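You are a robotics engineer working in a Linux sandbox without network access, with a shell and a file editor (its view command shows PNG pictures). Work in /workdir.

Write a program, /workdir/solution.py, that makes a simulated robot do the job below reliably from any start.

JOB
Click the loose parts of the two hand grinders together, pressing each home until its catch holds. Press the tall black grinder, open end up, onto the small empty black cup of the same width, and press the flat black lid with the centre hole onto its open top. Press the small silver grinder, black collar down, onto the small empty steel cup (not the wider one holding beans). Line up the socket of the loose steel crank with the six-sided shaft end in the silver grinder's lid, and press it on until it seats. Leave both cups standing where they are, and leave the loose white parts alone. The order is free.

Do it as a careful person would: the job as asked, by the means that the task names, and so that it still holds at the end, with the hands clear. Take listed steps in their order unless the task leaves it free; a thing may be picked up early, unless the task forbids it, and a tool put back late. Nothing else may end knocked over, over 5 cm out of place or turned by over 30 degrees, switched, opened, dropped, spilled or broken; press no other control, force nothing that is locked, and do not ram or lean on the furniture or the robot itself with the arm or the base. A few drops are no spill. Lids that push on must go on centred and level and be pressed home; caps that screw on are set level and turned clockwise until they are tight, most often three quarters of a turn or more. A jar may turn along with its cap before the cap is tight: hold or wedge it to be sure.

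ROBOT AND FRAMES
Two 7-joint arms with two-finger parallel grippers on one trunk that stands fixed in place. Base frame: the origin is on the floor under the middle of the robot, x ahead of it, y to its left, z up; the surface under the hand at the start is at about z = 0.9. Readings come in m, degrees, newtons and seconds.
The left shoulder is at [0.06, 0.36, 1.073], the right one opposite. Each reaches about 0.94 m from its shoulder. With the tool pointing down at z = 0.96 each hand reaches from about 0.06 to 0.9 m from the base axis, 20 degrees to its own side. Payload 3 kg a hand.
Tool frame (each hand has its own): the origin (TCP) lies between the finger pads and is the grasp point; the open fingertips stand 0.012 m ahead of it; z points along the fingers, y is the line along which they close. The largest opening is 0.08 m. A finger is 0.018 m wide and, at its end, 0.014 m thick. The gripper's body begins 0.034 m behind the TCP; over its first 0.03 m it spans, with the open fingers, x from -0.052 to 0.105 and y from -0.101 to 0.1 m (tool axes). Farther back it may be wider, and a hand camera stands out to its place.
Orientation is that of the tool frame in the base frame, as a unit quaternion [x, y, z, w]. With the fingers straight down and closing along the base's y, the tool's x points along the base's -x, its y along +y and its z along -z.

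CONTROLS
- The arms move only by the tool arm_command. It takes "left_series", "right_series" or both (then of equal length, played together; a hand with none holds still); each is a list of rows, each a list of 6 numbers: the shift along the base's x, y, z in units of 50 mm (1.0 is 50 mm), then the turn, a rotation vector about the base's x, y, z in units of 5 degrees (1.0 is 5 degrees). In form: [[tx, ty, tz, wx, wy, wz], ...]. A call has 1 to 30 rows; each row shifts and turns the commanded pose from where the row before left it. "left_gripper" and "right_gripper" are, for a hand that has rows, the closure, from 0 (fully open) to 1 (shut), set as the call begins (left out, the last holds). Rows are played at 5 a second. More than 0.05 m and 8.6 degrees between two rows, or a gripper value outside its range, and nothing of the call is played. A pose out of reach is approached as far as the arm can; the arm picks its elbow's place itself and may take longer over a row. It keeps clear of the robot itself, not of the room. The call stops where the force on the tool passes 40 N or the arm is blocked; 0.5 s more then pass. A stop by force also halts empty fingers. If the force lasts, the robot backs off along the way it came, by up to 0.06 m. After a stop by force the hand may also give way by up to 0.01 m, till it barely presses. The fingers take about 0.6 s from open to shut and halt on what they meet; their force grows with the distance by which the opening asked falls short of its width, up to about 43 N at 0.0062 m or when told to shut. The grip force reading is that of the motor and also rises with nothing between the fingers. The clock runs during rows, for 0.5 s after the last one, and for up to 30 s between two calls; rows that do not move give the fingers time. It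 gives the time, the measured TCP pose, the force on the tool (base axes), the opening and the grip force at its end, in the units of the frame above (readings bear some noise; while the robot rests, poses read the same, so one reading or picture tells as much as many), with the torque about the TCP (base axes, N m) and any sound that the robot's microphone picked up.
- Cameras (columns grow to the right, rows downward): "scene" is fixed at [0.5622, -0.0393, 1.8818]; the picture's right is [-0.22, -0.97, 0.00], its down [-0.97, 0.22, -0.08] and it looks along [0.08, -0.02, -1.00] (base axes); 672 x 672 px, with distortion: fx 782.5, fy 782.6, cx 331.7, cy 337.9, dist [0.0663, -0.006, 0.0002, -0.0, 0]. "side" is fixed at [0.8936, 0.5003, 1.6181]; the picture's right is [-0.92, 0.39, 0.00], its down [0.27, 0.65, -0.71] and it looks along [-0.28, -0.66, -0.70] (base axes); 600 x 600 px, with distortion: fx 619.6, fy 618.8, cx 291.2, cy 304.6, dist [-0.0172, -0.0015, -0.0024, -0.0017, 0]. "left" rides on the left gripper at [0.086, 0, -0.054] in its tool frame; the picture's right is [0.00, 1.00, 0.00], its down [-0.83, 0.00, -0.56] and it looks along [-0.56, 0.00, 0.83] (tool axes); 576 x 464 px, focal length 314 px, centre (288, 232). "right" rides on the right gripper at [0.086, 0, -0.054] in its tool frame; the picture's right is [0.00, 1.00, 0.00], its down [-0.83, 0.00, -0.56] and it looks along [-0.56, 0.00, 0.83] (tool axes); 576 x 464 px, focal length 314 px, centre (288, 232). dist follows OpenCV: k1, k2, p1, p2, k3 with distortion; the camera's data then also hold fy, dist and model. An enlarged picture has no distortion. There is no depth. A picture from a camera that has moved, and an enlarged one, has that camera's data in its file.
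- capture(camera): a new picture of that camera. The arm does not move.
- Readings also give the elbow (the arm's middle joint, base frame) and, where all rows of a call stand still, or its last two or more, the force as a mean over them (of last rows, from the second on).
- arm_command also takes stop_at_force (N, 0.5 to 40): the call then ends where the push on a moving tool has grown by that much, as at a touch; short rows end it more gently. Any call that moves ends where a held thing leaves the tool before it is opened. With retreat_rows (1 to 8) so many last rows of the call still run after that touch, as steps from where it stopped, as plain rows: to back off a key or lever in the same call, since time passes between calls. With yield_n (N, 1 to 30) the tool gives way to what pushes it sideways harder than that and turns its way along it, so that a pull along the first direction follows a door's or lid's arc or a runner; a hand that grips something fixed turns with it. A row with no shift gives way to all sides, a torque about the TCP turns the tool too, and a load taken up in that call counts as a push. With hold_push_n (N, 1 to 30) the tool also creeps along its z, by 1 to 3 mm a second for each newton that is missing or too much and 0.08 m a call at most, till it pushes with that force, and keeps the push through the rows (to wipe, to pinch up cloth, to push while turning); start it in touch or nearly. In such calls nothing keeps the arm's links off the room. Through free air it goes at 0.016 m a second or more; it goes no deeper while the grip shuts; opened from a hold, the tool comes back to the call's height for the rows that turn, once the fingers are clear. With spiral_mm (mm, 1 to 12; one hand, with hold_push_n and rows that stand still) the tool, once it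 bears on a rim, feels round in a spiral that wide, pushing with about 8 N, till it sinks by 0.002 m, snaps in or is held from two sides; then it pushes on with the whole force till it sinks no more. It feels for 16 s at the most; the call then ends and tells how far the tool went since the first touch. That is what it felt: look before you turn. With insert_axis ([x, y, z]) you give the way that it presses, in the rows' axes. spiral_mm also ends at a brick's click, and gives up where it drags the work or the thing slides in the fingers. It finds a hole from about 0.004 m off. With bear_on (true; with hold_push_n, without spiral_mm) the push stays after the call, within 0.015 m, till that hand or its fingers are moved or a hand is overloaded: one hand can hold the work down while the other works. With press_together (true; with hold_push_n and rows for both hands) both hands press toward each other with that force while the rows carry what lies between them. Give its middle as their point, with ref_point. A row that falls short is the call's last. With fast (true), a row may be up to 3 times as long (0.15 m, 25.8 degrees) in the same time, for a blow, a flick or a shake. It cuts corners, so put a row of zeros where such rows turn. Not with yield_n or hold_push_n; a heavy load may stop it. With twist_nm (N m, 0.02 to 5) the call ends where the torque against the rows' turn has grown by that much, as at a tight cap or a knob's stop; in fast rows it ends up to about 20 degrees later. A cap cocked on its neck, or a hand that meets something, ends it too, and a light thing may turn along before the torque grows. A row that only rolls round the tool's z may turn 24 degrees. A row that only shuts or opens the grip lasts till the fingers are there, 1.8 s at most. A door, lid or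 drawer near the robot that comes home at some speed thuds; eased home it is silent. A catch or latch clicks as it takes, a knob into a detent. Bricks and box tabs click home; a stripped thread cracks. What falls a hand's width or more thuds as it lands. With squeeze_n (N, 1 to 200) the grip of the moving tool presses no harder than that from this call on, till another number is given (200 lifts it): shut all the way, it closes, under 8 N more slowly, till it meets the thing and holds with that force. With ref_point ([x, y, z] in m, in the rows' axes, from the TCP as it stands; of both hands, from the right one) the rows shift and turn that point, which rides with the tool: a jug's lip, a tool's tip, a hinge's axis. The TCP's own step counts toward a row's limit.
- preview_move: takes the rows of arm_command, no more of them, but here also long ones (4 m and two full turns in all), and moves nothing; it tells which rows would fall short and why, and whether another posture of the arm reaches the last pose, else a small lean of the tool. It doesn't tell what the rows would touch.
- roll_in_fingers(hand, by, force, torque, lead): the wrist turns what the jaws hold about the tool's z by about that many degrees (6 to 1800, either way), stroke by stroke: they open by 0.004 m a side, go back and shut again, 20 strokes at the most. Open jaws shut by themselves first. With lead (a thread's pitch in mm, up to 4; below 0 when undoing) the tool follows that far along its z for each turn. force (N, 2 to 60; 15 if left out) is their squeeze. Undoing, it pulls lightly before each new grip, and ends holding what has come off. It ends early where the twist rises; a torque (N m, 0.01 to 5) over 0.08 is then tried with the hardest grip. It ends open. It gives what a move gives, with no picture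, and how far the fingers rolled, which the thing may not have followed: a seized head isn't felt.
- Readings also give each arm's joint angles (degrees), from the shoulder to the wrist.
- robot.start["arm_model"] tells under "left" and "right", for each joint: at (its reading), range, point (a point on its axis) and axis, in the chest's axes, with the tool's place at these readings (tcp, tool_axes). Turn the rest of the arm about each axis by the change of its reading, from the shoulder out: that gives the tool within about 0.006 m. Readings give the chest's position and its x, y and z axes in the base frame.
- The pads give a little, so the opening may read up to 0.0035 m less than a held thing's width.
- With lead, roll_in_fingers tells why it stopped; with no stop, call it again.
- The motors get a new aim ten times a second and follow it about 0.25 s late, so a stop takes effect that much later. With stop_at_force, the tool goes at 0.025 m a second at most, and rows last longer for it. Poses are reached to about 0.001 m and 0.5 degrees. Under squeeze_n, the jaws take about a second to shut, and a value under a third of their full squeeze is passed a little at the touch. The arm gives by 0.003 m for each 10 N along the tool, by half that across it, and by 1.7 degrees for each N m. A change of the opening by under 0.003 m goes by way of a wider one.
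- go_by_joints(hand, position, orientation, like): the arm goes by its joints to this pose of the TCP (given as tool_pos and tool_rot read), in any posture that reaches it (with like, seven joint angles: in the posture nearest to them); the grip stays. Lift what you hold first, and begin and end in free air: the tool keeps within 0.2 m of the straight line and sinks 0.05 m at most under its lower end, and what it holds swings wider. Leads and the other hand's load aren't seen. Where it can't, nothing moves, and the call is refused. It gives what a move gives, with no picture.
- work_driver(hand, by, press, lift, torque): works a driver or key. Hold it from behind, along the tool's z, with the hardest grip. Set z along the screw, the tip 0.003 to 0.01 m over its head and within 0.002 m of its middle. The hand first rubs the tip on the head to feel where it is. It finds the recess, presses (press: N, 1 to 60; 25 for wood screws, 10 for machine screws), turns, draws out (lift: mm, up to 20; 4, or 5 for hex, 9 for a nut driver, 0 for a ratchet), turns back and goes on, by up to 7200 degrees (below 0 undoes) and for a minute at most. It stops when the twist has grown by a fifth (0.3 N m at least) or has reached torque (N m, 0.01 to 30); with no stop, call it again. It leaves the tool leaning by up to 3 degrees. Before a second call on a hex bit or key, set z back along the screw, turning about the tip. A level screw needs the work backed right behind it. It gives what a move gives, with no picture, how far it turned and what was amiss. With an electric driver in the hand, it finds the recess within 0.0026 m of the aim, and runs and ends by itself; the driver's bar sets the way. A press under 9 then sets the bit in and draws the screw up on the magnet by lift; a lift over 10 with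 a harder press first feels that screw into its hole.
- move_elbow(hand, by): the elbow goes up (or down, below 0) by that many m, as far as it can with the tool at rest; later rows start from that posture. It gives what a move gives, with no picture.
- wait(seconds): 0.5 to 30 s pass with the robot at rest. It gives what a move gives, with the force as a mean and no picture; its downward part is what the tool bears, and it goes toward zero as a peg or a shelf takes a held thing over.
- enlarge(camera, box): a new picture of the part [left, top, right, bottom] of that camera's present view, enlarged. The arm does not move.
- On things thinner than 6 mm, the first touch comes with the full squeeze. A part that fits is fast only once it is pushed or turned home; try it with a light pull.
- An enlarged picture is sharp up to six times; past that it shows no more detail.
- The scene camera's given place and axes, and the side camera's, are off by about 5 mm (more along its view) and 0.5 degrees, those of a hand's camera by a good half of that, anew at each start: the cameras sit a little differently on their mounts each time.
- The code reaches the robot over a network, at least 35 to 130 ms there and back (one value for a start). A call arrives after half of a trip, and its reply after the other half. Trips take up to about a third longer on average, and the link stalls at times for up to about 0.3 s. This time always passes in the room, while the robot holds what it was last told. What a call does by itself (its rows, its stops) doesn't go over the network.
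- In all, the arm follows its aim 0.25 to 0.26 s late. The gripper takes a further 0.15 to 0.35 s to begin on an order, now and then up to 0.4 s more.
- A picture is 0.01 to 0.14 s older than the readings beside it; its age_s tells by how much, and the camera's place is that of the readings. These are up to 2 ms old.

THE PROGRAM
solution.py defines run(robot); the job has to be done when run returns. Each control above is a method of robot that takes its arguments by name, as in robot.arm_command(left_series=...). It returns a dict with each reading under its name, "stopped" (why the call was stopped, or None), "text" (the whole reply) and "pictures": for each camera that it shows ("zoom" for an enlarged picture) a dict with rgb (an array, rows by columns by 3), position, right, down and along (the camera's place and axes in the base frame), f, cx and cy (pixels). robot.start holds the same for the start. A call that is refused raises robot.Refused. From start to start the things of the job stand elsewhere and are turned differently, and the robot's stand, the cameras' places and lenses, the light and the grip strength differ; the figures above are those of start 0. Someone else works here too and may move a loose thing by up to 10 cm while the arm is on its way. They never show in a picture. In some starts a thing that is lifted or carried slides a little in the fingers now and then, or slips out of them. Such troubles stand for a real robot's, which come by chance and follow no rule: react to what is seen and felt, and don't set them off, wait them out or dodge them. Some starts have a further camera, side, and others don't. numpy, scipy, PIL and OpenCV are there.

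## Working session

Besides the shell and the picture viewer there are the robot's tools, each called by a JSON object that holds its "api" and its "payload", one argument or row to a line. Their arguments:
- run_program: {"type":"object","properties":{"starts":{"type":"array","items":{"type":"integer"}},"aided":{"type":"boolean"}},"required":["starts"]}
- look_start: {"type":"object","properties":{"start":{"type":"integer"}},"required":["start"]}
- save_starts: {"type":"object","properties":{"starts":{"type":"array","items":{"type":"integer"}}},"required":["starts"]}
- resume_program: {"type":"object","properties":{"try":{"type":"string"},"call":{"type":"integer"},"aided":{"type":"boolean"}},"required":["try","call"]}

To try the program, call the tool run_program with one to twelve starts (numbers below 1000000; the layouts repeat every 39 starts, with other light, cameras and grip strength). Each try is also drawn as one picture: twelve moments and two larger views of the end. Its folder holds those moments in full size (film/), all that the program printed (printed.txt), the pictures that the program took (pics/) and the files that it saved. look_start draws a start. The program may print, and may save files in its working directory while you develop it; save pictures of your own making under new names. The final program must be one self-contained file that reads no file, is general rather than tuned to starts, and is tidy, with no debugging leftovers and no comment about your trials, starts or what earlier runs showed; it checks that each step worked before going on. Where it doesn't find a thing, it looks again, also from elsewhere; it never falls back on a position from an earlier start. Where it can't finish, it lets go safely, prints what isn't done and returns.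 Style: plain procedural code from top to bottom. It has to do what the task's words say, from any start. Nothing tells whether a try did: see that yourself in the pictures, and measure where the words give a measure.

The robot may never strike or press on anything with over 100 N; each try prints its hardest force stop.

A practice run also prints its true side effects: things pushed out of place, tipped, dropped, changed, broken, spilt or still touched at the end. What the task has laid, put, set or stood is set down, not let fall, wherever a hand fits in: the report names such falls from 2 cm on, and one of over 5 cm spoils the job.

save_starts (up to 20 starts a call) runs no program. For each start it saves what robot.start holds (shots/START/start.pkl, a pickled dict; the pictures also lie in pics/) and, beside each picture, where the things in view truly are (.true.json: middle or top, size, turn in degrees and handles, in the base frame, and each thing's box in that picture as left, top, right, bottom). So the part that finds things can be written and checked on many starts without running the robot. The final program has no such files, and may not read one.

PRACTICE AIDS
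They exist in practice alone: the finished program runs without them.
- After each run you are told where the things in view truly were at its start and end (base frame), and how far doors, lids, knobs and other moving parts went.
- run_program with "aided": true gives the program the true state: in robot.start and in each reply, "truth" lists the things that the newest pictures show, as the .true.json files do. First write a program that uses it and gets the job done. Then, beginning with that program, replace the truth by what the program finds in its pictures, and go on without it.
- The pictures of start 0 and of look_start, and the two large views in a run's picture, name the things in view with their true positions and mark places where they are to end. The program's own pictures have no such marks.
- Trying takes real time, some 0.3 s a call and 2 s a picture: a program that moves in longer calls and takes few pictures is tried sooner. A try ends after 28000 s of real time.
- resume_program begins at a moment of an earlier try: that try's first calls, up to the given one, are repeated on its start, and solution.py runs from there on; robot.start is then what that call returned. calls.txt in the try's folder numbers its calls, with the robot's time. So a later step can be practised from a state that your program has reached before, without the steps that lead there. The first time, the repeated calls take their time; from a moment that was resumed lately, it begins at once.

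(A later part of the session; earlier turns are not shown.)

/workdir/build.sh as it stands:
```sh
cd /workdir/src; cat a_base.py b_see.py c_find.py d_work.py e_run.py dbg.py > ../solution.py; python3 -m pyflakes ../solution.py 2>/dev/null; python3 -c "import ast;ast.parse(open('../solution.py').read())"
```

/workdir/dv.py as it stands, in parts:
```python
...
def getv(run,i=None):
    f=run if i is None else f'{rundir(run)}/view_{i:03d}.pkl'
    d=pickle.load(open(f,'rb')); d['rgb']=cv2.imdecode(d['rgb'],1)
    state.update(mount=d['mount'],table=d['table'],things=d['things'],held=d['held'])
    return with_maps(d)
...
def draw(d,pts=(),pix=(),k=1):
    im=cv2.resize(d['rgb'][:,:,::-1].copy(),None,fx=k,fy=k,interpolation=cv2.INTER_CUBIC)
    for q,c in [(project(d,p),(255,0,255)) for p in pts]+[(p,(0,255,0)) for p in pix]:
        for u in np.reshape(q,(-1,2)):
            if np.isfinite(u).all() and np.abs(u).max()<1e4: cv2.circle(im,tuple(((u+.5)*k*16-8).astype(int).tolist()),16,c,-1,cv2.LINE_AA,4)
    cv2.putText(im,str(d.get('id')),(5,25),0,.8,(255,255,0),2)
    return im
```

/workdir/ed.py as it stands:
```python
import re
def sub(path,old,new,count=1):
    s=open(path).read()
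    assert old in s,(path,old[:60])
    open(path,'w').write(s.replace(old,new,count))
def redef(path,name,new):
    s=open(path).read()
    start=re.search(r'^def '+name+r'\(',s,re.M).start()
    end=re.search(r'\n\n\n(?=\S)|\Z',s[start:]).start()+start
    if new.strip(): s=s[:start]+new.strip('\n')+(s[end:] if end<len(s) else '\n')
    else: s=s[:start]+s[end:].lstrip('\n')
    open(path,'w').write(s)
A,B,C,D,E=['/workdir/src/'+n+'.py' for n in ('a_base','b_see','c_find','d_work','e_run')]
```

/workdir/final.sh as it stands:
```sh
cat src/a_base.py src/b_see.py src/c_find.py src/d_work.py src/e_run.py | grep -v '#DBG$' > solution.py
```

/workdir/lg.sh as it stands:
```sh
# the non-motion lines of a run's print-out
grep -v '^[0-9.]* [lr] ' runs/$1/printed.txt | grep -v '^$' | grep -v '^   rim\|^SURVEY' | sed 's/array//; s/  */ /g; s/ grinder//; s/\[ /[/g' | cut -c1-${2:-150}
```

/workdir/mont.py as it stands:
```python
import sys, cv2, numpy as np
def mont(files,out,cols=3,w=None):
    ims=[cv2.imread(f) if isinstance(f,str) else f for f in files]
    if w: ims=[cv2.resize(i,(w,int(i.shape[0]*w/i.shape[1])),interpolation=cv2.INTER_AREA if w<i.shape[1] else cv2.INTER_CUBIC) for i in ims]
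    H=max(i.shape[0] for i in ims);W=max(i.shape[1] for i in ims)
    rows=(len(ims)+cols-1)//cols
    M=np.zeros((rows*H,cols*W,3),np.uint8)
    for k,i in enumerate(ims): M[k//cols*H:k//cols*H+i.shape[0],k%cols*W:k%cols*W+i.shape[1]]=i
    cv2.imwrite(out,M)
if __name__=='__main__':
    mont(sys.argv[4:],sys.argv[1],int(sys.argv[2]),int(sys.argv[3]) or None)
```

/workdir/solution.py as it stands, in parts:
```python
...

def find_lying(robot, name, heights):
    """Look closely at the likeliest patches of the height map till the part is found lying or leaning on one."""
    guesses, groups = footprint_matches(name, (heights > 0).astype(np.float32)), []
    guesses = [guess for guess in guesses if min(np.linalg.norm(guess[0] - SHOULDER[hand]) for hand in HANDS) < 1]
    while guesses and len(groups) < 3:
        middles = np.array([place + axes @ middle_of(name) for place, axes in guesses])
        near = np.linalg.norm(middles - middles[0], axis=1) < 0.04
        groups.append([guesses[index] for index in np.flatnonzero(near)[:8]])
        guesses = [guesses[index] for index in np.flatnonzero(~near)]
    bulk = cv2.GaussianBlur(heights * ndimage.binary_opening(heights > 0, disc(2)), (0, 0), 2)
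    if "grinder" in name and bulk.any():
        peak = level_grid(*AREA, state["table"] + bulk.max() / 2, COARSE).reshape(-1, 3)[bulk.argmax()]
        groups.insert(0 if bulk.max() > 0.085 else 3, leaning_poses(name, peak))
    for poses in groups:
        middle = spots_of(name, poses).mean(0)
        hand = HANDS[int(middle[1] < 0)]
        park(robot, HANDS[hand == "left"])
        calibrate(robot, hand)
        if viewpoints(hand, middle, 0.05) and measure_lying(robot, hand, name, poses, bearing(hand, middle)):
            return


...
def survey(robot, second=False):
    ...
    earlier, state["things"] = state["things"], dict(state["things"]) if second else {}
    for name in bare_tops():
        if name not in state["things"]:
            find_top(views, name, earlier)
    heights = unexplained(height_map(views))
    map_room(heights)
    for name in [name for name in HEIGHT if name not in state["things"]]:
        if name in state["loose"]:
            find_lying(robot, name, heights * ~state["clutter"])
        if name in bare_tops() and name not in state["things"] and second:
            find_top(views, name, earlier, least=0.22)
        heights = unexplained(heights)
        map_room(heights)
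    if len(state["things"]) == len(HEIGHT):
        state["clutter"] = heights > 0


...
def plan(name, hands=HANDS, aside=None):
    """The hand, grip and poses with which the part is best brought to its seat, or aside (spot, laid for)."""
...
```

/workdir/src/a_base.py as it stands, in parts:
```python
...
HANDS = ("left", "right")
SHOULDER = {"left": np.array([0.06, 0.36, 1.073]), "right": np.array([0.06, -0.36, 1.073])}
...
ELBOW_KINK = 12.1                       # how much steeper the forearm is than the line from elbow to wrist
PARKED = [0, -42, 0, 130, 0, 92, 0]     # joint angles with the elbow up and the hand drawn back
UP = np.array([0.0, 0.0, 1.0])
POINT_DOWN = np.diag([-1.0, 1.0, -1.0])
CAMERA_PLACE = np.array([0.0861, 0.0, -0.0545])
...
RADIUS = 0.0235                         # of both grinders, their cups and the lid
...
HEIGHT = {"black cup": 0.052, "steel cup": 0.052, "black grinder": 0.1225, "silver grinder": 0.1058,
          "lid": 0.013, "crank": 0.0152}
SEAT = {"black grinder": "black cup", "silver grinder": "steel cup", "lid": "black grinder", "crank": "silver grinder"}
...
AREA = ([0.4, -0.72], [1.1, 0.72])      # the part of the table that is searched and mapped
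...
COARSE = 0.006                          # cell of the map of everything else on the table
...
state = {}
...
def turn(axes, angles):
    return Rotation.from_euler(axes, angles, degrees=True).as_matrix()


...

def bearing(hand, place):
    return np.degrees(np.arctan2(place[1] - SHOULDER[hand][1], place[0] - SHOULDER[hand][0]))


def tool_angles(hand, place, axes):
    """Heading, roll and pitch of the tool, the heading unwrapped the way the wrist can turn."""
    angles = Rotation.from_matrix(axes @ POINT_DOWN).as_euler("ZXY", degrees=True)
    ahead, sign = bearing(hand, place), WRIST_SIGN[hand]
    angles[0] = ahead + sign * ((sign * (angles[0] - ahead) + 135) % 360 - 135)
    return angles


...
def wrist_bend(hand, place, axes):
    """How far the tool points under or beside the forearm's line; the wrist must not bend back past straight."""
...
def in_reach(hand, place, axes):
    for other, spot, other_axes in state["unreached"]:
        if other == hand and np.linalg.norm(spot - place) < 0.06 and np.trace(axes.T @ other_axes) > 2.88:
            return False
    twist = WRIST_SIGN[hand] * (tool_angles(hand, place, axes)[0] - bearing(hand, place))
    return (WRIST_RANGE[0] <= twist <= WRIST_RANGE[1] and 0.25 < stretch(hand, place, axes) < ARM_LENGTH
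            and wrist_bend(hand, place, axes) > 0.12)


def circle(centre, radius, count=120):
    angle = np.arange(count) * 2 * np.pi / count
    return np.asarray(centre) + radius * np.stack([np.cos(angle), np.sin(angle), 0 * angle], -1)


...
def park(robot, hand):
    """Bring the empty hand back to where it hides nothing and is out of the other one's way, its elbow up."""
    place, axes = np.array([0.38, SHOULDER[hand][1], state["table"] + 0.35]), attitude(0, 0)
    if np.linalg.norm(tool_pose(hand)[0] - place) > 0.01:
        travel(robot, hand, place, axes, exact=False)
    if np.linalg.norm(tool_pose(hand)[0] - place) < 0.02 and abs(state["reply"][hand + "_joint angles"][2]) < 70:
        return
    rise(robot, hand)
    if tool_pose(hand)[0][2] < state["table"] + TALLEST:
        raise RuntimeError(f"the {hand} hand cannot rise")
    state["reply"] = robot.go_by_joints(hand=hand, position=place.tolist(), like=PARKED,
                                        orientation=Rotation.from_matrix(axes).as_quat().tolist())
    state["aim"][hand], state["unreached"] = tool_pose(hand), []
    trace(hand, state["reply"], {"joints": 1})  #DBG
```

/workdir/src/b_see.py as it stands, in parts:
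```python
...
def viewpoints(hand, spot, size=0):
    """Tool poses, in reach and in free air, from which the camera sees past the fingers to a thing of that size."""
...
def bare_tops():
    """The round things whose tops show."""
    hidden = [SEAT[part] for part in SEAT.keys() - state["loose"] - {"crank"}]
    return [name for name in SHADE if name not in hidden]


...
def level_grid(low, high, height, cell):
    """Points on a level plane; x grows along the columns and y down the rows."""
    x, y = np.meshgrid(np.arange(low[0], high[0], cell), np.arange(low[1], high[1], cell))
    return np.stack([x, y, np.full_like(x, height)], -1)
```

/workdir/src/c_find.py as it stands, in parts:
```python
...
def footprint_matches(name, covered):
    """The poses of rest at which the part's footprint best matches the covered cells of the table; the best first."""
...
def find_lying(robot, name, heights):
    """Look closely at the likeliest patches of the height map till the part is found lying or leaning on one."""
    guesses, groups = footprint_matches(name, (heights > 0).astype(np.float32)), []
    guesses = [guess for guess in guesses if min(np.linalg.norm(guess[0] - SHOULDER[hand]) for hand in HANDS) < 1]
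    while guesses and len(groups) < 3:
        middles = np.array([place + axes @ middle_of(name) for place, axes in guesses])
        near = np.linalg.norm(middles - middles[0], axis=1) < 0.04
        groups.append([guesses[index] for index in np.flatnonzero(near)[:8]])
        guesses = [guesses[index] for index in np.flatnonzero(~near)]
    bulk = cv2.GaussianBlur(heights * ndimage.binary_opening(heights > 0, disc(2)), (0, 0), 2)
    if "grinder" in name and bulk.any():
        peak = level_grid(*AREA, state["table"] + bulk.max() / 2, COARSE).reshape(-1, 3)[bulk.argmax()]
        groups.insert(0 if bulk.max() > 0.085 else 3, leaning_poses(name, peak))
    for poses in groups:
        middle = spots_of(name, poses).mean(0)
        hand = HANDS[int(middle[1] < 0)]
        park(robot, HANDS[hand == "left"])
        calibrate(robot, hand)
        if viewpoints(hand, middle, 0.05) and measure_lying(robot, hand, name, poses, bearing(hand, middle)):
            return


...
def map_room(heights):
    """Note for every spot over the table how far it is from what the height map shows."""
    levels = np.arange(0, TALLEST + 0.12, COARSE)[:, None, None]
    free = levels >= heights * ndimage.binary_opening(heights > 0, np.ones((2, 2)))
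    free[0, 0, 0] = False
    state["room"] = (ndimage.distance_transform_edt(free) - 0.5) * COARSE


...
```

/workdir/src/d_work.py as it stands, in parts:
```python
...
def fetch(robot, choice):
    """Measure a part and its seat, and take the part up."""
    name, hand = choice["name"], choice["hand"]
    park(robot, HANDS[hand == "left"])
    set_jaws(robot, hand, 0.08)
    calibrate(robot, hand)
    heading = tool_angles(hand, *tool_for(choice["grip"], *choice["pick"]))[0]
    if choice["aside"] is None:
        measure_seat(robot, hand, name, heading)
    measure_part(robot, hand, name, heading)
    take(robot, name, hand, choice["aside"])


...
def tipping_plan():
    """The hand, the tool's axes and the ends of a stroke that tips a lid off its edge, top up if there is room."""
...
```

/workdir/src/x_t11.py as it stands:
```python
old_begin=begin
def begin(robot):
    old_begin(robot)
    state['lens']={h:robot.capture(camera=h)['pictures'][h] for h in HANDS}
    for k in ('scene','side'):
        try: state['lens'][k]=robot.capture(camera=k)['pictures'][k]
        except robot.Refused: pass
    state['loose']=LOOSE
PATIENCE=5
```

```bash
cd /workdir; sh lg.sh 067_start38 170 | head -70; uptime; nproc
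```

```text
 found steel cup [0.59 -0.322 0.952] 0.46 0.55
 found lid [0.4 -0.72 0.913] 0.05 0.9
 found silver [0.74 -0.248 1.006] 0.51 1.38
 found black [0.898 0.152 1.052] 0.41 0.13
 cal right steel cup [589.2 -324.66 951.93 23.4 -1. -1.9 -1.3 -2.82 0.21 2.1 ] 0.214
 lying lid 18 [604.11 -146.18 919.24] (np.float64(-0.5), [-1.0, 0.0, 0.0]) 0.18 [0.39 0.39 0.37 0.36 0.36 0.35 0.34]
 lying lid 20 [589.79 -103.69 923.84] (np.float64(-177.9), [-1.0, 0.0, 0.0]) 0.38 [0.37 0.36 0.35 0.34 0.32 0.32 0.31]
 lying lid 22 [882.76 -101.15 924.58] (np.float64(23.1), [-1.0, 0.0, 0.0]) 0.24 [0.22 0.22 0.21 0.2 0.18 0.18 0.18]
 lying crank 24 [610.36 -178.33 914.78] (np.float64(89.9), [-0.2, 0.0, 0.98]) 0.64 [0.62 0.62 0.61 0.59 0.33 0.32 0.27]
 found lid [0.4 -0.72 0.913] 0.06 0.9
 lying lid 36 [882.74 -100.6 923.5 ] (np.float64(25.4), [-1.0, 0.0, 0.0]) 0.23 [0.23 0.22 0.2 0.19 0.19 0.18 0.18]
setback: the steel cup is not where it was seen
ERR the steel cup is not where it was seen
 found steel cup [0.59 -0.324 0.952] 0.41 0.55
 found lid [0.4 -0.72 0.913] 0.06 0.9
 found silver [0.742 -0.248 1.006] 0.45 1.39
 found black [0.896 0.15 1.052] 0.53 0.14
 lying lid 50 [590.33 -152.42 923.29] (np.float64(179.1), [-1.0, 0.0, 0.0]) 0.38 [0.38 0.36 0.34 0.34 0.33 0.33 0.32]
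 lying lid 52 [589.35 -108.4 925.1 ] (np.float64(-176.8), [-1.0, 0.0, 0.0]) 0.39 [0.38 0.37 0.36 0.36 0.34 0.32 0.3 ]
 lying lid 54 [882.64 -101.4 924.42] (np.float64(22.3), [-1.0, 0.0, 0.0]) 0.23 [0.22 0.21 0.21 0.2 0.2 0.18 0.18]
 lying crank 56 [610.28 -178.13 915.33] (np.float64(90.0), [-0.2, 0.0, 0.98]) 0.65 [0.65 0.64 0.64 0.34 0.34 0.31 0.29]
 found lid [0.4 -0.72 0.913] 0.05 0.9
 lying lid 68 [881.47 -101.48 925.23] (np.float64(21.6), [-1.0, 0.0, 0.0]) 0.25 [0.23 0.23 0.22 0.22 0.21 0.18 0.18]
setback: the steel cup is not where it was seen
ERR the steel cup is not where it was seen
 found steel cup [0.59 -0.324 0.952] 0.42 0.55
 found lid [0.4 -0.72 0.913] 0.06 0.9
 found silver [0.742 -0.248 1.006] 0.46 1.39
 found black [0.896 0.15 1.052] 0.53 0.14
 lying lid 82 [600.73 -149.89 923.5 ] (np.float64(-0.8), [-1.0, 0.0, 0.0]) 0.36 [0.36 0.35 0.35 0.34 0.32 0.32 0.3 ]
 lying lid 84 [589.59 -108.93 923.5 ] (np.float64(-176.7), [-1.0, 0.0, 0.0]) 0.43 [0.42 0.42 0.37 0.37 0.36 0.33 0.31]
 lying crank 86 [905.54 -163.3 905.78] (np.float64(79.1), [0.04, -1.0, 0.02]) 0.24 [0.22 0.2 0.2 0.2 0.19 0.19 0.18]
setback: the steel cup is not where it was seen
ERR the steel cup is not where it was seen
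 found steel cup [0.59 -0.324 0.952] 0.41 0.55
 found lid [0.4 -0.72 0.913] 0.06 0.9
 found silver [0.742 -0.248 1.006] 0.47 1.37
 found black [0.898 0.152 1.052] 0.53 0.13
 lying lid 100 [611.4 -145.26 923.17] (np.float64(-0.0), [-1.0, 0.0, 0.0]) 0.43 [0.42 0.4 0.4 0.4 0.4 0.4 0.4 ]
setback: the steel cup is not where it was seen
ERR the steel cup is not where it was seen
 found steel cup [0.59 -0.324 0.952] 0.41 0.55
 found lid [0.4 -0.72 0.913] 0.06 0.89
 found silver [0.742 -0.248 1.006] 0.46 1.37
 found black [0.898 0.152 1.052] 0.53 0.13
 lying lid 114 [592.65 -142.9 926.95] (np.float64(-178.0), [-1.0, 0.0, 0.0]) 0.17 [0.34 0.33 0.33 0.32 0.31 0.31 0.3 ]
 lying lid 116 [596.02 -105.95 925.77] (np.float64(-178.3), [-1.0, 0.0, 0.0]) 0.17 [0.32 0.29 0.29 0.29 0.29 0.29 0.27]
 lying lid 118 [881.47 -102.44 923.04] (np.float64(21.5), [-1.0, 0.0, 0.0]) 0.25 [0.24 0.23 0.22 0.21 0.19 0.17 0.17]
 lying crank 120 [610.21 -178.13 915.33] (np.float64(89.9), [-0.2, 0.0, 0.98]) 0.78 [0.77 0.76 0.76 0.37 0.36 0.36 0.35]
 found lid [0.4 -0.72 0.913] 0.05 0.89
 lying lid 132 [883.85 -103.55 923.93] (np.float64(37.3), [-1.0, 0.0, 0.0]) 0.23 [0.23 0.23 0.21 0.19 0.19 0.19 0.18]
setback: the steel cup is not where it was seen
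ERR the steel cup is not where it was seen
not done: the crank is not on the silver
not done: the lid is not on the black
not done: the silver is not on the steel cup
END {'crank', 'lid', 'silver'} 5 0 
 04:21:07 up 16:04,  0 users,  load average: 0.32, 0.53, 0.83
2
```

```bash
cd /workdir; grep -a '^   rim\|PLAN\|^   top\|setback' runs/067_start38/printed.txt | head -24; python3 - <<'E'
from dv import *
ims=[]
for i in (37,38,69,70):
    d=getv('067_start38',i); p=d['things'].get('steel cup',{}).get('place'); print(i,p,d['hand'],d['tool'] and d['tool'][0])
    ims.append(draw(d,[circle(p,RADIUS,30)] if p is not None else []))
d=getv('067_start38',18); h=d['rest']['heights']; im=cv2.applyColorMap(np.clip(h*12,0,255).astype(np.uint8),cv2.COLORMAP_JET); ims.append(cv2.resize(im,None,fx=3,fy=3,interpolation=cv2.INTER_NEAREST)[120:600])
c=((np.array([0.74,0.07])-AREA[0])/COARSE).astype(int); print(h[c[1]-9:c[1]+9,c[0]-9:c[0]+9])
mont(ims,'v/a.png',3,500)
E
```

```text
   rim 11 [ 590.82 -323.29   23.38] 1.0
   rim 12 [ 590.36 -321.97   23.14] 0.94
   rim 13 [ 587.83 -323.29   23.3 ] 0.98
   rim 14 [ 587.29 -326.04   23.31] 1.0
   rim 15 [ 588.17 -326.65   23.19] 1.0
   rim 16 [ 590.97 -326.39   23.3 ] 1.0
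   rim 17 [ 590.92 -326.01   23.17] 1.0
   rim 38 [ 571.47 -324.45   23.94] 0.12
   rim 39 [ 572.13 -323.25   22.72] 0.1
setback: the steel cup is not where it was seen
   rim 70 [ 575.24 -325.98   23.05] 0.1
   rim 71 [ 575.25 -325.78   22.91] 0.1
setback: the steel cup is not where it was seen
   rim 88 [ 572.47 -327.25   21.86] 0.09
   rim 89 [ 572.63 -327.22   21.79] 0.11
setback: the steel cup is not where it was seen
   rim 102 [ 576.64 -325.82   22.57] 0.1
   rim 103 [ 576.72 -325.72   22.35] 0.1
setback: the steel cup is not where it was seen
   rim 134 [ 574.13 -327.35   22.63] 0.1
   rim 135 [ 577.15 -328.8    22.49] 0.1
setback: the steel cup is not where it was seen
37 [ 0.5892 -0.3247  0.9519] right [ 0.8414 -0.1092  1.0504]
38 [ 0.5892 -0.3247  0.9519] left [ 0.4466 -0.0976  1.1076]
69 [ 0.59  -0.324  0.952] right [ 0.8408 -0.1144  1.047 ]
70 [ 0.59  -0.324  0.952] left [ 0.4481 -0.0993  1.1093]
[[ 0  0  0  0  0  0  0  0  0  0  0  0  0  0  0  0  0  0]
 [ 0  0  0  0  0  0  0  0  0  0  0  0  0  0  0  0  0  0]
 [ 0  0  0  0  0  0  0  0  0  0  0  0  0  0  0  0  0  0]
 [ 0  0  0  0  0  0  0  0  0  0  0  0  0  0  0  0  0  0]
 [ 0  0  0  0  0  0  0  0  0  0  0  0  0  0  0  0  0  0]
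 [ 0  0  0  0  0  0  0  0  0  0  0  0  0  0  0  0  0  0]
 [ 0  0  0  0  0  0  7  9  6  0  0  0  0  0  0  0  0  0]
 [ 0  0  0  0  0  0  7 10  9  7  0  0  0  0  0  0  0  0]
 [ 0  0  0  0  0  0  5 10 10  9  0  0  0  0  0  0  0  0]
 [ 0  0  0  0  0  0  5  9 10 10  7  0  0  0  0  0  0  0]
 [ 0  0  0  0  0  0  5  7 10 10  9  0  0  0  0  0  0  0]
 [ 0  0  0  0  0  0  0  5  6  9  7  0  0  0  0  0  0  0]
 [ 0  0  0  0  0  0  0  0  0  0  0  0  0  0  0  0  0  0]
 [ 0  0  0  0  0  0  0  0  0  0  0  0  0  0  0  0  0  0]
 [ 0  0  0  0  0  0  0  0  0  0  0  0  0  0  0  0  0  0]
 [ 0  0  0  0  0  0  0  0  0  0  0  0  0  0  0  0  0  0]
 [ 0  0  0  0  0  0  0  0  0  0  0  0  0  0  0  0  0  0]
 [ 0  0  0  0  0  0  0  0  0  0  0  0  0  0  0  0  0  0]]
```

View /workdir/v/a.png

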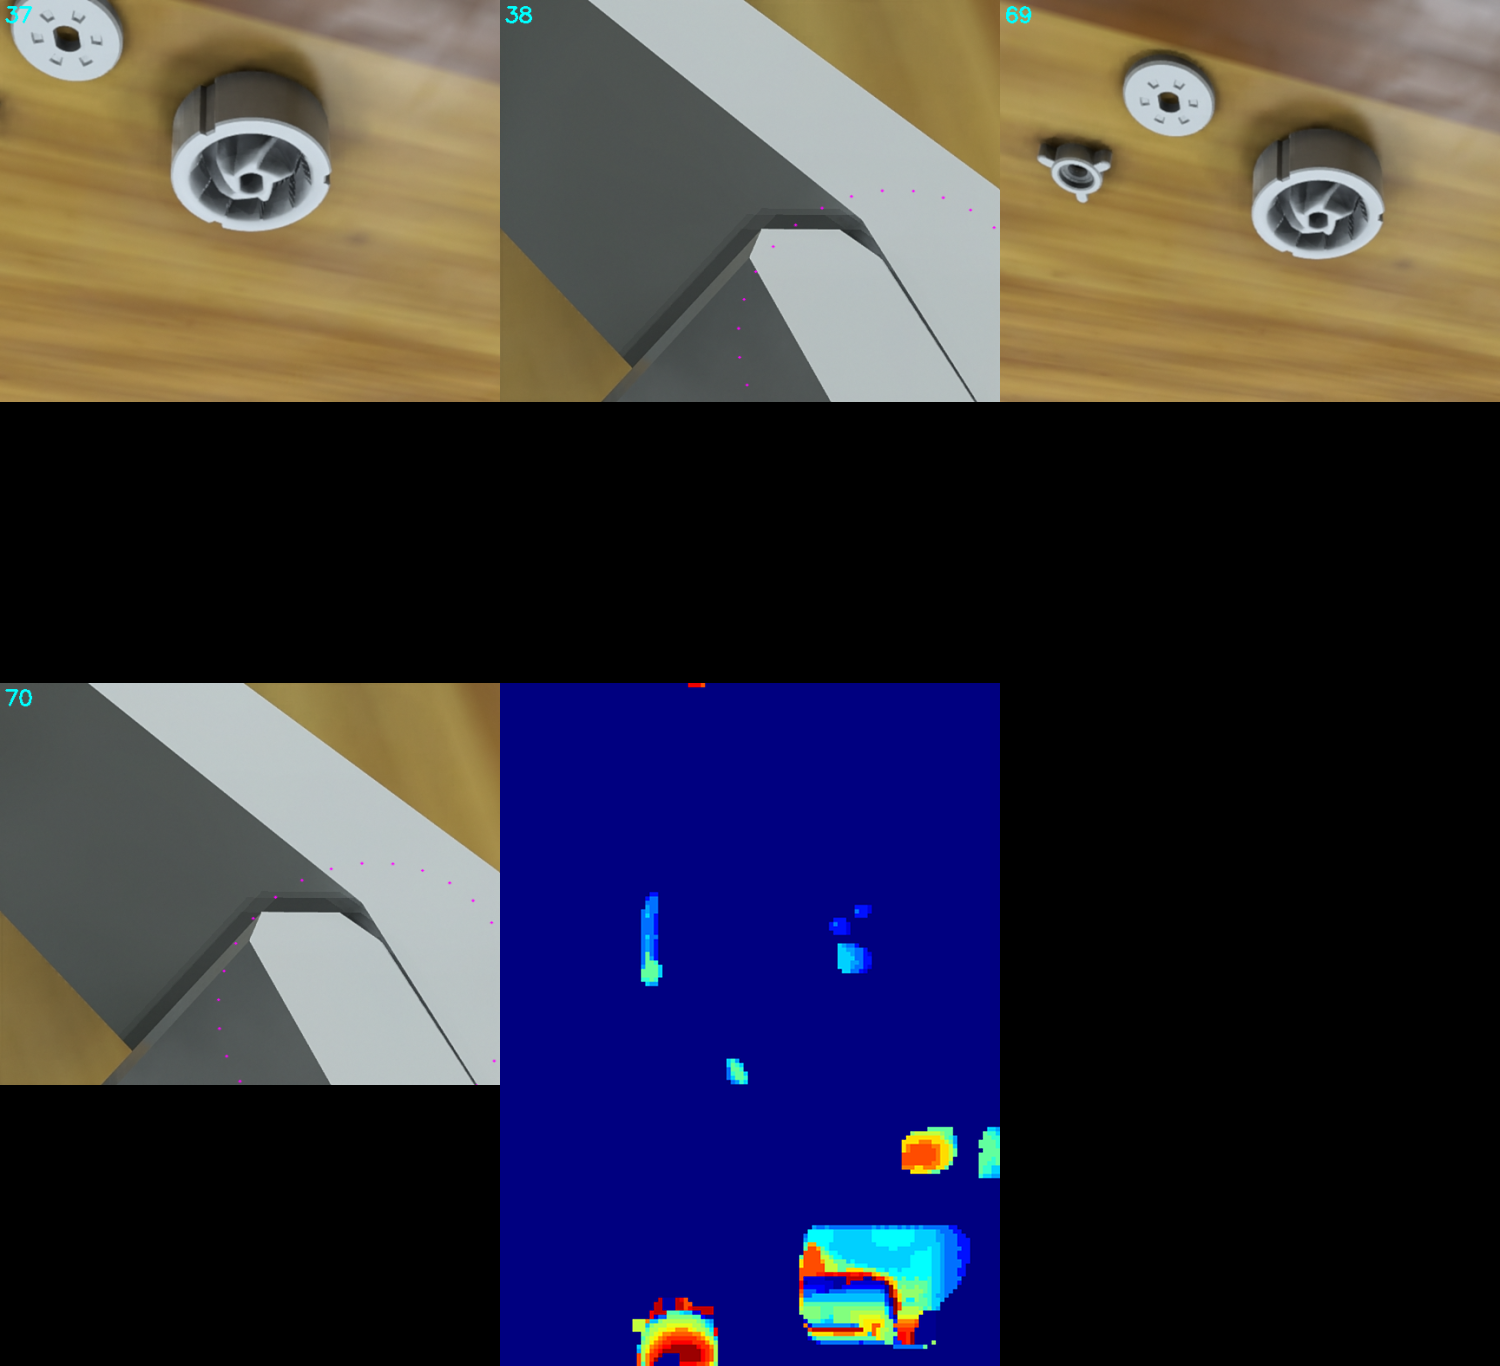

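```bash
cd /workdir; grep -a -B7 '^   rim 38' runs/067_start38/printed.txt | cut -c1-520; grep -a -B3 '^   rim 39' runs/067_start38/printed.txt | cut -c1-520; python3 - <<'E'
from dv import *
d=getv('067_start38',38); state.update(d['rest']); map_room(d['rest']['heights']*COARSE); state['unreached']=[]
for n in bare_tops():
    if n in state['things']:
        for h in HANDS:
            o=[v for v in viewpoints(h,state['things'][n]['place']) if v['slant']<46]; print(n,h,len(o),sorted(set(round(v['heading']) for v in o)))
E
```

```text
   found lid [ 0.4   -0.72   0.913] 0.06 0.9
565.3 r 0.8574 -0.0811 1.0027 [157.3  -0.   29.7] F 0.2 0.1 -0.3 T -0.02 0.04 -0.02 g 0.0798 e [-1.  -0.  -0.1] J 17 52 11 56 -36 55 -119 E 0.344 -0.262 1.203   
571.2 r 0.8414 -0.1092 1.0504 [ 17.5   0.5 -30.5] F -0.2 -0.4 -0.6 T -0.03 0.0 0.01 g 0.0798 e [-0.9  0.9  2.5] J 17 37 1 78 0 34 0 E 0.306 -0.284 1.276   
   lying lid 36 [ 882.74 -100.6   923.5 ] (np.float64(25.4), [-1.0, 0.0, 0.0]) 0.23 [0.23 0.22 0.2  0.19 0.19 0.18 0.18]
601.2 r 0.3792 -0.3592 1.2504 [-0.1  0.  -0.2] F -0.8 -0.3 0.2 T 0.03 -0.01 0.06 g 0.0798 e [-0.8  0.8  0.4] J 10 -42 -6 130 -4 92 5 E -0.088 -0.396 1.36   
605.5 l 0.4469 -0.0976 1.1075 [-113.2   -0.2   29.8] F -0.1 0.2 -0.2 T -0.02 0.0 0.0 g 0.0795 e [-36.4 241.4  73.7] J -72 -32 116 90 1 87 -69 E 0.07 0.149 1.323   ['left hand out of reach, approached as far as the arm can: row 17 (row 17: the arm would meet the other arm; short by 0.008 m and 2.0 degrees)']
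606.5 l 0.4466 -0.0976 1.1076 [-113.2    0.    29.7] F -0.2 0.1 0.6 T -0.02 0.0 -0.02 g 0.0795 e [-36.7 241.4  73.8] J -72 -32 116 90 1 87 -69 E 0.07 0.15 1.323   ['left hand out of reach, approached as far as the arm can: row 2 (row 2: the arm would meet the other arm; short by 0.028 m and 7.0 degrees)']
   rim 38 [ 571.47 -324.45   23.94] 0.12
   rim 38 [ 571.47 -324.45   23.94] 0.12
607.9 l 0.4466 -0.0976 1.1076 [-113.2    0.    29.7] F 0.3 -0.1 0.3 T 0.03 -0.02 0.03 g 0.0795 e [-131.8  224.7  100.4] J -72 -32 116 90 1 87 -69 E 0.07 0.15 1.323   ['left hand out of reach, approached as far as the arm can: row 2 (row 2: the arm would meet the other arm; short by 0.026 m and 7.0 degrees)']
609.0 l 0.4466 -0.0976 1.1076 [-113.2    0.    29.7] F 0.1 -0.6 -0.4 T 0.02 -0.02 0.0 g 0.0795 e [-131.8  224.7  100.4] J -72 -32 116 90 1 87 -69 E 0.07 0.15 1.323   ['left hand out of reach, approached as far as the arm can: row 2 (row 2: the arm would meet the other arm; short by 0.026 m and 7.0 degrees)']
   rim 39 [ 572.13 -323.25   22.72] 0.1
steel cup left 25 [-232, -212, -192, -172]
steel cup right 237 [-96, -76, -56, -36, -16, 4, 24, 44, 64, 84, 104, 124, 144, 164, 184]
silver grinder left 12 [-222, -202, -182]
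silver grinder right 172 [-91, -71, -51, -31, -11, 9, 29, 49, 69, 89, 109, 129, 149, 169, 189]
black grinder left 19 [-194, -174, -154]
black grinder right 2 [191, 211]
```

```bash
cd /workdir; grep -a 'would meet the other arm' runs/*/printed.txt | cut -c1-100 | awk '{print $1,$2,$3,$4,$5,$6,$7,$8,$9}' | awk -F: '!s[$1]++' | head -20; echo; python3 - <<'E'
import glob,re,numpy as np
R=[]
for f in glob.glob('runs/0[4-6]*/printed.txt'):
    for l in open(f,errors='ignore'):
        m=re.match(r'[\d.]+ ([lr]) ([-\d.]+) ([-\d.]+) ([-\d.]+) \[',l)
        if m and 'out of reach' not in l:
            s=1 if m[1]=='l' else -1; x,y,z=map(float,m.groups()[1:]); R.append((np.hypot(x-.38,s*y+.36),x,s*y,z,f[5:17]))
R.sort(); print(len(R)); seen=set()
for r in R[:400]:
    if r[4] not in seen: seen.add(r[4]); print(np.round(r[:4],3),r[4])
E
```

```text
runs/030_start0/printed.txt:246.0 r 0.7167 -0.0631 1.0298 [157. 0.3 40.5] F
runs/039_start54/printed.txt:135.6 l 0.545 0.1321 1.1448 [43.2 -0.1 0.1] F
runs/064_start131/printed.txt:512.0 l 0.5253 -0.0957 1.1244 [-86.7 -0.2 32.9] F
runs/067_start38/printed.txt:605.5 l 0.4469 -0.0976 1.1075 [-113.2 -0.2 29.8] F

16328
[ 0.267  0.447 -0.102  1.18 ] 067_start38/
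[ 0.276  0.479 -0.102  1.189] 064_start131
[ 0.277  0.632 -0.246  1.089] 044_start27/
[ 0.278  0.633 -0.247  1.088] 055_start105
[ 0.298  0.524 -0.099  1.034] 044_start28/
[ 0.312  0.624 -0.166  1.006] 055_start97/
[ 0.312  0.626 -0.167  1.005] 064_start136
[ 0.335  0.587 -0.097  1.09 ] 043_start84/
[ 0.346  0.573 -0.072  1.104] 043_start92/
[ 0.347  0.606 -0.097  1.191] 055_start106
[ 0.355  0.64  -0.118  0.922] 064_start137
[ 0.355  0.641 -0.119  1.104] 043_start91/
[ 0.356  0.643 -0.121  1.103] 064_start130
[ 0.362  0.651 -0.119  1.003] 044_start24/
[ 0.365  0.652 -0.117  1.002] 062_start102
[ 0.367  0.668 -0.131  1.006] 043_start39/
[ 0.37   0.679 -0.141  1.002] 044_start20/
[ 0.37   0.606 -0.066  1.089] 043_start54/
[ 0.371  0.606 -0.066  1.091] 064_start132
[ 0.372  0.605 -0.063  1.003] 062_start123
[ 0.374  0.672 -0.126  1.005] 062_start117
[ 0.378  0.626 -0.072  1.09 ] 063_start104
[ 0.403  0.618 -0.035  1.003] 054_start93/
[ 0.407  0.661 -0.065  1.086] 044_start26/
[ 0.408  0.661 -0.064  1.004] 062_start104
[ 0.415  0.72  -0.121  1.038] 056_start95/
[ 0.417  0.689 -0.08   1.129] 043_start89/
[ 0.417  0.69  -0.081  1.13 ] 055_start128
[0.422 0.568 0.018 0.995] 053_start67/
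```

```bash
cd /workdir; python3 - <<'E'
from ed import *
sub(A,'''PARKED = [0, -42, 0, 130, 0, 92, 0]     # joint angles with the elbow up and the hand drawn back
''','''PARKED = [0, -42, 0, 130, 0, 92, 0]     # joint angles with the elbow up and the hand drawn back
PARKING = {hand: np.array([0.38, SHOULDER[hand][1]]) for hand in HANDS}
''')
sub(A,'''            and wrist_bend(hand, place, axes) > 0.12)''','''            and wrist_bend(hand, place, axes) > 0.12 and np.linalg.norm(place[:2] - PARKING[other_hand(hand)]) > 0.27)''')
sub(A,'''np.array([0.38, SHOULDER[hand][1], state["table"] + 0.35])''','''np.r_[PARKING[hand], state["table"] + 0.35]''')
sub(A,'''def bearing(hand, place):''','''def other_hand(hand):
    return HANDS[hand == "left"]


def bearing(hand, place):''')
for p in (B,C,D,E):
    s=open(p).read().replace('HANDS[hand == "left"]','other_hand(hand)'); open(p,'w').write(s)
sub(A,'''          "lid": 0.013, "crank": 0.0152}''','''          "crank": 0.0152, "lid": 0.013}''')
sub(C,'''    guesses, groups = footprint_matches(name, (heights > 0).astype(np.float32)), []
''','''    covered = np.minimum(heights / (2 * RADIUS), 1) ** 2 if name == "lid" else heights > 0
    guesses, groups = footprint_matches(name, covered.astype(np.float32)), []
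''')
E
python3 - <<'E'
from dv import *
import time
for i in (18,36,50):
    d=getv('067_start38',i); state.update(d['rest']); h=d['rest']['heights']*COARSE
    for p,a in footprint_matches('lid',(np.minimum(h/(2*RADIUS),1)**2).astype(np.float32))[:9]: print(i,p,round(np.degrees(np.arctan2(a[1,2],a[0,2]))))
d=getv('067_start38',38); state.update(d['rest']); map_room(d['rest']['heights']*COARSE); state.update(unreached=[],random=np.random.default_rng(0))
for n in bare_tops():
    if n in state['things']: print(n,len([v for v in viewpoints('left',state['things'][n]['place']) if v['slant']<46]))
hh=d['rest']['heights']*COARSE; c=((np.array([0.725,0.065])-AREA[0])/COARSE).astype(int); hh[c[1]-6:c[1]+6,c[0]-6:c[0]+6]=0; map_room(hh)
state['things']['lid']={'place':np.array([.725,.065,.9235]),'axes':turn('z',-30)@turn('y',90)}
t=time.time(); f=tipping_plan(); print(f, tool_angles(f[0],f[2][0],f[1]), time.time()-t)
E
```

```text
18 [0.58   0.564  0.9235] -6
18 [0.568  0.564  0.9235] 180
18 [ 0.616  -0.084   0.9235] 0
18 [ 0.604  -0.084   0.9235] 180
18 [0.568  0.57   0.9235] -132
18 [1.096  0.192  0.9235] -96
18 [0.97   0.18   0.9235] 168
18 [1.096  0.204  0.9235] 84
18 [0.982  0.18   0.9235] -6
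36 [0.58   0.564  0.9235] -6
36 [0.568  0.57   0.9235] 156
36 [0.568  0.57   0.9235] -162
36 [1.096  0.198  0.9235] -120
36 [1.096  0.198  0.9235] -60
36 [1.09   0.21   0.9235] 108
36 [0.574  0.582  0.9235] 42
36 [1.09   0.186  0.9235] 168
36 [0.58   0.564  0.9235] -48
50 [0.58   0.564  0.9235] -6
50 [0.568  0.564  0.9235] -168
50 [ 0.616  -0.09    0.9235] -6
50 [ 0.604  -0.09    0.9235] 180
50 [1.096  0.198  0.9235] 84
50 [1.096  0.186  0.9235] -96
50 [0.58   0.582  0.9235] 54
50 [0.574  0.57   0.9235] -126
50 [1.078  0.174  0.9235] -168
steel cup 0
silver grinder 12
black grinder 19
('left', array([[-0.9135,  0.4067,  0.    ],
       [ 0.4067,  0.9135,  0.    ],
       [ 0.    ,  0.    , -1.    ]]), [array([0.7588, 0.0455, 0.9455]), array([0.7198, 0.068 , 0.9455])]) [-24.   0.   0.] 0.31502509117126465
```

```bash
cd /workdir; python3 - <<'E'
from dv import *
for i in (18,36,50,68,82,100,132):
    d=getv('067_start38',i); state.update(d['rest']); h=d['rest']['heights']*COARSE
    lab,n=ndimage.label(h>0); cells=level_grid(*AREA,0,COARSE)
    print(i,[(cells[lab==k][:,:2].mean(0).round(3).tolist(),int((lab==k).sum()),round(h[lab==k].max(),3)) for k in range(1,n+1) if (lab==k).sum()<90])
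    m=footprint_matches('lid',(np.minimum(h/(2*RADIUS),1)**2).astype(np.float32))
    print('   ranks',[(k,round(np.degrees(np.arctan2(a[1,2],a[0,2])))) for k,(p,a) in enumerate(m) if np.hypot(p[0]-.725,p[1]-.065)<.03],len(m))
E
```

```text
18 [([0.4, -0.72], 1, np.float64(0.006)), ([0.608, -0.119], 85, np.float64(0.06)), ([0.906, -0.163], 11, np.float64(0.03)), ([0.875, -0.14], 17, np.float64(0.03)), ([0.894, -0.095], 50, np.float64(0.042)), ([0.729, 0.064], 25, np.float64(0.06)), ([1.085, 0.179], 55, np.float64(0.06)), ([0.573, 0.569], 68, np.float64(0.072))]
   ranks [(12, 156), (13, -18), (35, -60), (61, 114), (78, -162), (86, 24), (121, 66), (123, -114)] 170
36 [([0.4, -0.72], 1, np.float64(0.006)), ([0.904, -0.162], 9, np.float64(0.03)), ([0.875, -0.141], 18, np.float64(0.03)), ([0.891, -0.096], 53, np.float64(0.048)), ([0.728, 0.065], 23, np.float64(0.06)), ([1.087, 0.189], 49, np.float64(0.186)), ([0.571, 0.577], 75, np.float64(0.066))]
   ranks [(17, 162), (18, -18), (42, -60), (44, 120), (76, 24), (83, -156), (119, 66), (126, -114)] 163
50 [([0.4, -0.72], 1, np.float64(0.006)), ([0.609, -0.117], 72, np.float64(0.06)), ([0.904, -0.162], 9, np.float64(0.03)), ([0.875, -0.142], 17, np.float64(0.03)), ([0.892, -0.096], 46, np.float64(0.042)), ([0.728, 0.065], 22, np.float64(0.06)), ([1.085, 0.176], 50, np.float64(0.06))]
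   ranks [(30, 162), (31, -30), (59, 120), (97, -72), (110, 12), (119, -156), (142, 66), (145, -114)] 166
68 [([0.4, -0.72], 1, np.float64(0.006)), ([0.904, -0.162], 9, np.float64(0.03)), ([0.875, -0.141], 18, np.float64(0.03)), ([0.893, -0.096], 48, np.float64(0.042)), ([0.729, 0.064], 20, np.float64(0.06)), ([1.086, 0.189], 52, np.float64(0.156)), ([0.883, 0.513], 4, np.float64(0.054)), ([0.535, 0.624], 6, np.float64(0.03))]
   ranks [(23, -30), (27, 150), (57, 108), (58, -72), (89, 12), (92, -162), (131, 66), (132, -114)] 148
82 [([0.4, -0.72], 1, np.float64(0.006)), ([0.608, -0.119], 78, np.float64(0.06)), ([0.904, -0.162], 9, np.float64(0.03)), ([0.875, -0.141], 18, np.float64(0.03)), ([0.893, -0.096], 48, np.float64(0.042)), ([0.729, 0.064], 23, np.float64(0.06)), ([1.085, 0.173], 54, np.float64(0.06)), ([0.57, 0.575], 61, np.float64(0.084))]
   ranks [(10, 162), (11, -18), (47, -60), (53, 120), (84, 24), (93, -156), (131, 66), (137, -114)] 161
100 [([0.4, -0.72], 1, np.float64(0.006)), ([0.608, -0.12], 81, np.float64(0.06)), ([0.906, -0.163], 11, np.float64(0.03)), ([0.875, -0.141], 18, np.float64(0.03)), ([0.892, -0.096], 46, np.float64(0.042)), ([0.729, 0.064], 23, np.float64(0.06)), ([1.085, 0.182], 58, np.float64(0.168)), ([0.572, 0.572], 73, np.float64(0.084))]
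   ranks [(11, 162), (12, -18), (48, -60), (53, 120), (90, 24), (104, -156), (138, 66), (141, -114)] 171
132 [([0.4, -0.72], 1, np.float64(0.006)), ([0.906, -0.163], 11, np.float64(0.03)), ([0.875, -0.141], 18, np.float64(0.03)), ([0.892, -0.096], 50, np.float64(0.042)), ([0.729, 0.063], 21, np.float64(0.06)), ([1.089, 0.17], 11, np.float64(0.03))]
   ranks [(8, 162), (9, -18), (31, 120), (32, -60), (71, 24), (76, -156), (113, 66), (114, -114)] 132
```

```bash
cd /workdir; python3 - <<'E'
from ed import *
sub(C,'''    covered = np.minimum(heights / (2 * RADIUS), 1) ** 2 if name == "lid" else heights > 0
    guesses, groups = footprint_matches(name, covered.astype(np.float32)), []
''','''    heights = (slim_patches(heights) if name == "lid" else heights) * ~state["clutter"]
    guesses, groups = footprint_matches(name, (heights > 0).astype(np.float32)), []
''')
sub(C,'''def find_lying(robot, name, heights):''','''def slim_patches(heights):
    """The height map with only the patches that are as small and as tall as a lid on its edge."""
    labels, count = ndimage.label(heights > 0)
    areas, tops = np.bincount(labels.ravel()), ndimage.maximum(heights, labels, np.arange(count + 1))
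    return heights * ((areas < 48) & (tops > 0.045))[labels]


def find_lying(robot, name, heights):''')
sub(C,'''find_lying(robot, name, heights * ~state["clutter"])''','''find_lying(robot, name, heights)''')
E
python3 - <<'E'
from dv import *
for i in (18,36,68,132):
    d=getv('067_start38',i); state.update(d['rest']); h=slim_patches(d['rest']['heights']*COARSE)
    m=footprint_matches('lid',(h>0).astype(np.float32))
    print([(p[:2].round(3).tolist(),round(np.degrees(np.arctan2(a[1,2],a[0,2])))) for k,(p,a) in enumerate(m)])
E
sh final.sh; awk 'length>120' solution.py; sh build.sh; sed "s/LOOSE/{'lid','silver grinder','crank'}/; s/PATIENCE=5/PATIENCE=2/" src/x_t11.py >> solution.py; cat >> solution.py <<'E'
old_note=note_home
def note_home(name):
    old_note(name)
    if name=='lid': state['loose'].clear()
old_next=next_choice
def next_choice():
    return plan('lid')
E
```

```text
[([0.724, 0.066], 156), ([0.736, 0.066], -24), ([0.73, 0.072], 114), ([0.736, 0.06], 24), ([0.73, 0.06], -66), ([0.724, 0.06], -162), ([0.73, 0.072], 66), ([0.73, 0.06], -114)]
[([0.736, 0.066], -24), ([0.724, 0.066], 162), ([0.724, 0.066], 120), ([0.73, 0.06], -66), ([0.736, 0.06], 24), ([0.718, 0.066], -156), ([0.73, 0.072], 66), ([0.73, 0.06], -114)]
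[([0.736, 0.066], -30), ([0.724, 0.072], 138), ([0.73, 0.06], -72), ([0.724, 0.054], 180), ([0.736, 0.06], 24), ([0.73, 0.072], 96), ([0.73, 0.054], -114)]
[([0.724, 0.066], 162), ([0.736, 0.066], -18), ([0.724, 0.066], 120), ([0.736, 0.06], -60), ([0.736, 0.06], 24), ([0.718, 0.066], -156), ([0.724, 0.072], 66), ([0.73, 0.054], -114)]
```

{"api": "resume_program", "payload": {
  "try": "065_start38",
  "call": 121
}}

```text
start 38: the program ran to its end; ended at 673 s after 151 calls; force stops 0; side effects: none; picture: runs/068_start38/film.png
truly, at the start (base frame, m): tall grinder catch cup middle [0.9, 0.149, 0.926], turned -158.0 degrees; tall coffee grinder middle [0.76, 0.01, 0.973], turned 90.0 degrees; small grinder catch cup middle [0.589, -0.325, 0.926], turned -167.0 degrees; small grinder hex drive middle [0.74, -0.25, 0.998], turned 90.0 degrees; small grinder lid middle [0.74, -0.25, 1.0], turned 90.0 degrees; small grinder crank handle middle [0.61, -0.131, 0.902], turned 90.0 degrees; small grinder crank knob middle [0.61, -0.08, 0.923], turned to -0.0 degrees (shut 0.0, open 360.0); small coffee grinder middle [0.74, -0.25, 0.961], turned 90.0 degrees; tall grinder shaft middle [0.76, 0.01, 0.957], turned to -0.0 degrees (shut 0.0, open 360.0); plunger middle [0.649, 0.455, 1.023], turned 110.0 degrees; tall grinder ring burr middle [0.76, 0.01, 0.918], turned 90.0 degrees; tall grinder cone burr middle [0.76, 0.01, 0.918], turned 90.0 degrees; tall grinder lid middle [0.72, 0.28, 0.906], turned 90.0 degrees; glass succulent planter middle [0.64, -0.56, 0.942], turned 90.0 degrees
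truly, at the end (base frame, m): tall grinder catch cup middle [0.899, 0.15, 0.926], turned -157.0 degrees; tall coffee grinder middle [0.899, 0.15, 1.002], turned 90.0 degrees; small grinder catch cup middle [0.589, -0.325, 0.926], turned -167.0 degrees; small grinder hex drive middle [0.74, -0.25, 0.998], turned 90.0 degrees; plunger middle [0.649, 0.455, 1.023], turned 110.0 degrees; coffee press middle [0.64, 0.48, 0.986], turned 110.0 degrees
truly, parts that move: small grinder crank knob turns from 0 (shut) to 360 (open) degrees: -0 at the start, -0 to -0 on the way, -0 at the end; tall grinder shaft turns from 0 (shut) to 360 (open) degrees: -0 at the start, -0 to -0 on the way, 0 at the end; tall grinder burr spring slides from 0 (shut) to 2 (open) mm: 0 at the start, 0 to 0 on the way, 0 at the end
```

```bash
cd /workdir; sh lg.sh 068_start38 170 | head -50
```

```text
 found steel cup [0.59 -0.322 0.952] 0.46 0.59
 found lid [0.4 -0.72 0.913] 0.05 0.9
 found silver [0.742 -0.248 1.006] 0.52 1.36
 found black [0.898 0.152 1.052] 0.41 0.15
 cal right steel cup [589.29 -324.82 952.1 23.43 -0.83 -1.79 -1.73 -3.08 0.47 3.34] 0.443
 lying crank 18 [610.11 -178.12 915.54] (np.float64(89.9), [-0.2, 0.0, 0.98]) 0.62 [0.62 0.61 0.6 0.34 0.32 0.3 0.29]
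 cal left black [899.77 149.85 1052.3 23.66 2.71 -1.92 -1.73 2.08 -5.48 3.09] 0.298
 lying lid 27 [732.92 59.37 923.42] (np.float64(-29.0), [-1.0, 0.0, 0.0]) 0.45 [0.44 0.42 0.41 0.41 0.31 0.31 0.3 ]
setback: the lid has been tipped off its edge and has to be found again
ERR the lid has been tipped off its edge and has to be found again
 found steel cup [0.59 -0.324 0.952] 0.54 0.59
 found lid [0.716 0.072 0.913] 0.47 0.63
 found silver [0.742 -0.248 1.006] 0.47 1.37
 found black [0.9 0.15 1.052] 0.5 0.15
 lying crank 39 [610.05 -178.45 915.32] (np.float64(89.9), [-0.2, 0.0, 0.98]) 0.63 [0.63 0.62 0.62 0.35 0.34 0.31 0.28]
 top black [899.5 149.84 1051.37 23.79] 0.101
 top lid [713.98 71.09 911.72 23.39] 0.206
 again lid 45 [0.3 1.22 1.62] 0.0 0.79 0.25
 grip lid 46 tip [-1.33 -0.09 1.08] turn [0.1 0.3 0.2] 0.65 0.27 []
 grip lid 47 tip [0.11 0.01 0.34] turn [-0.1 -0.8 -0. ] 0.74 0.67 []
 again black 48 [0.26 -0.09 0. ] 0.0 0.39 0.26
FEEL lid [-0. -0. 0.] [-0.2 0.7 3.3]
FEEL lid [-0. -0.1 0. ] [0.5 -0.3 3.3]
FEEL lid [-0.2 -0.1 0. ] [-0.4 -0.5 -0.4]
PRESS 8 [898.9 149.4 1068.1] 0
LEFT lid [-0.5 -0.4 -0.3]
PRESS 12 [900.3 148.8 1076.4] 1
HOME lid [-1. -0.7 0.6] True
the lid has clicked onto the black
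DONE lid
END set() 1 1 
```

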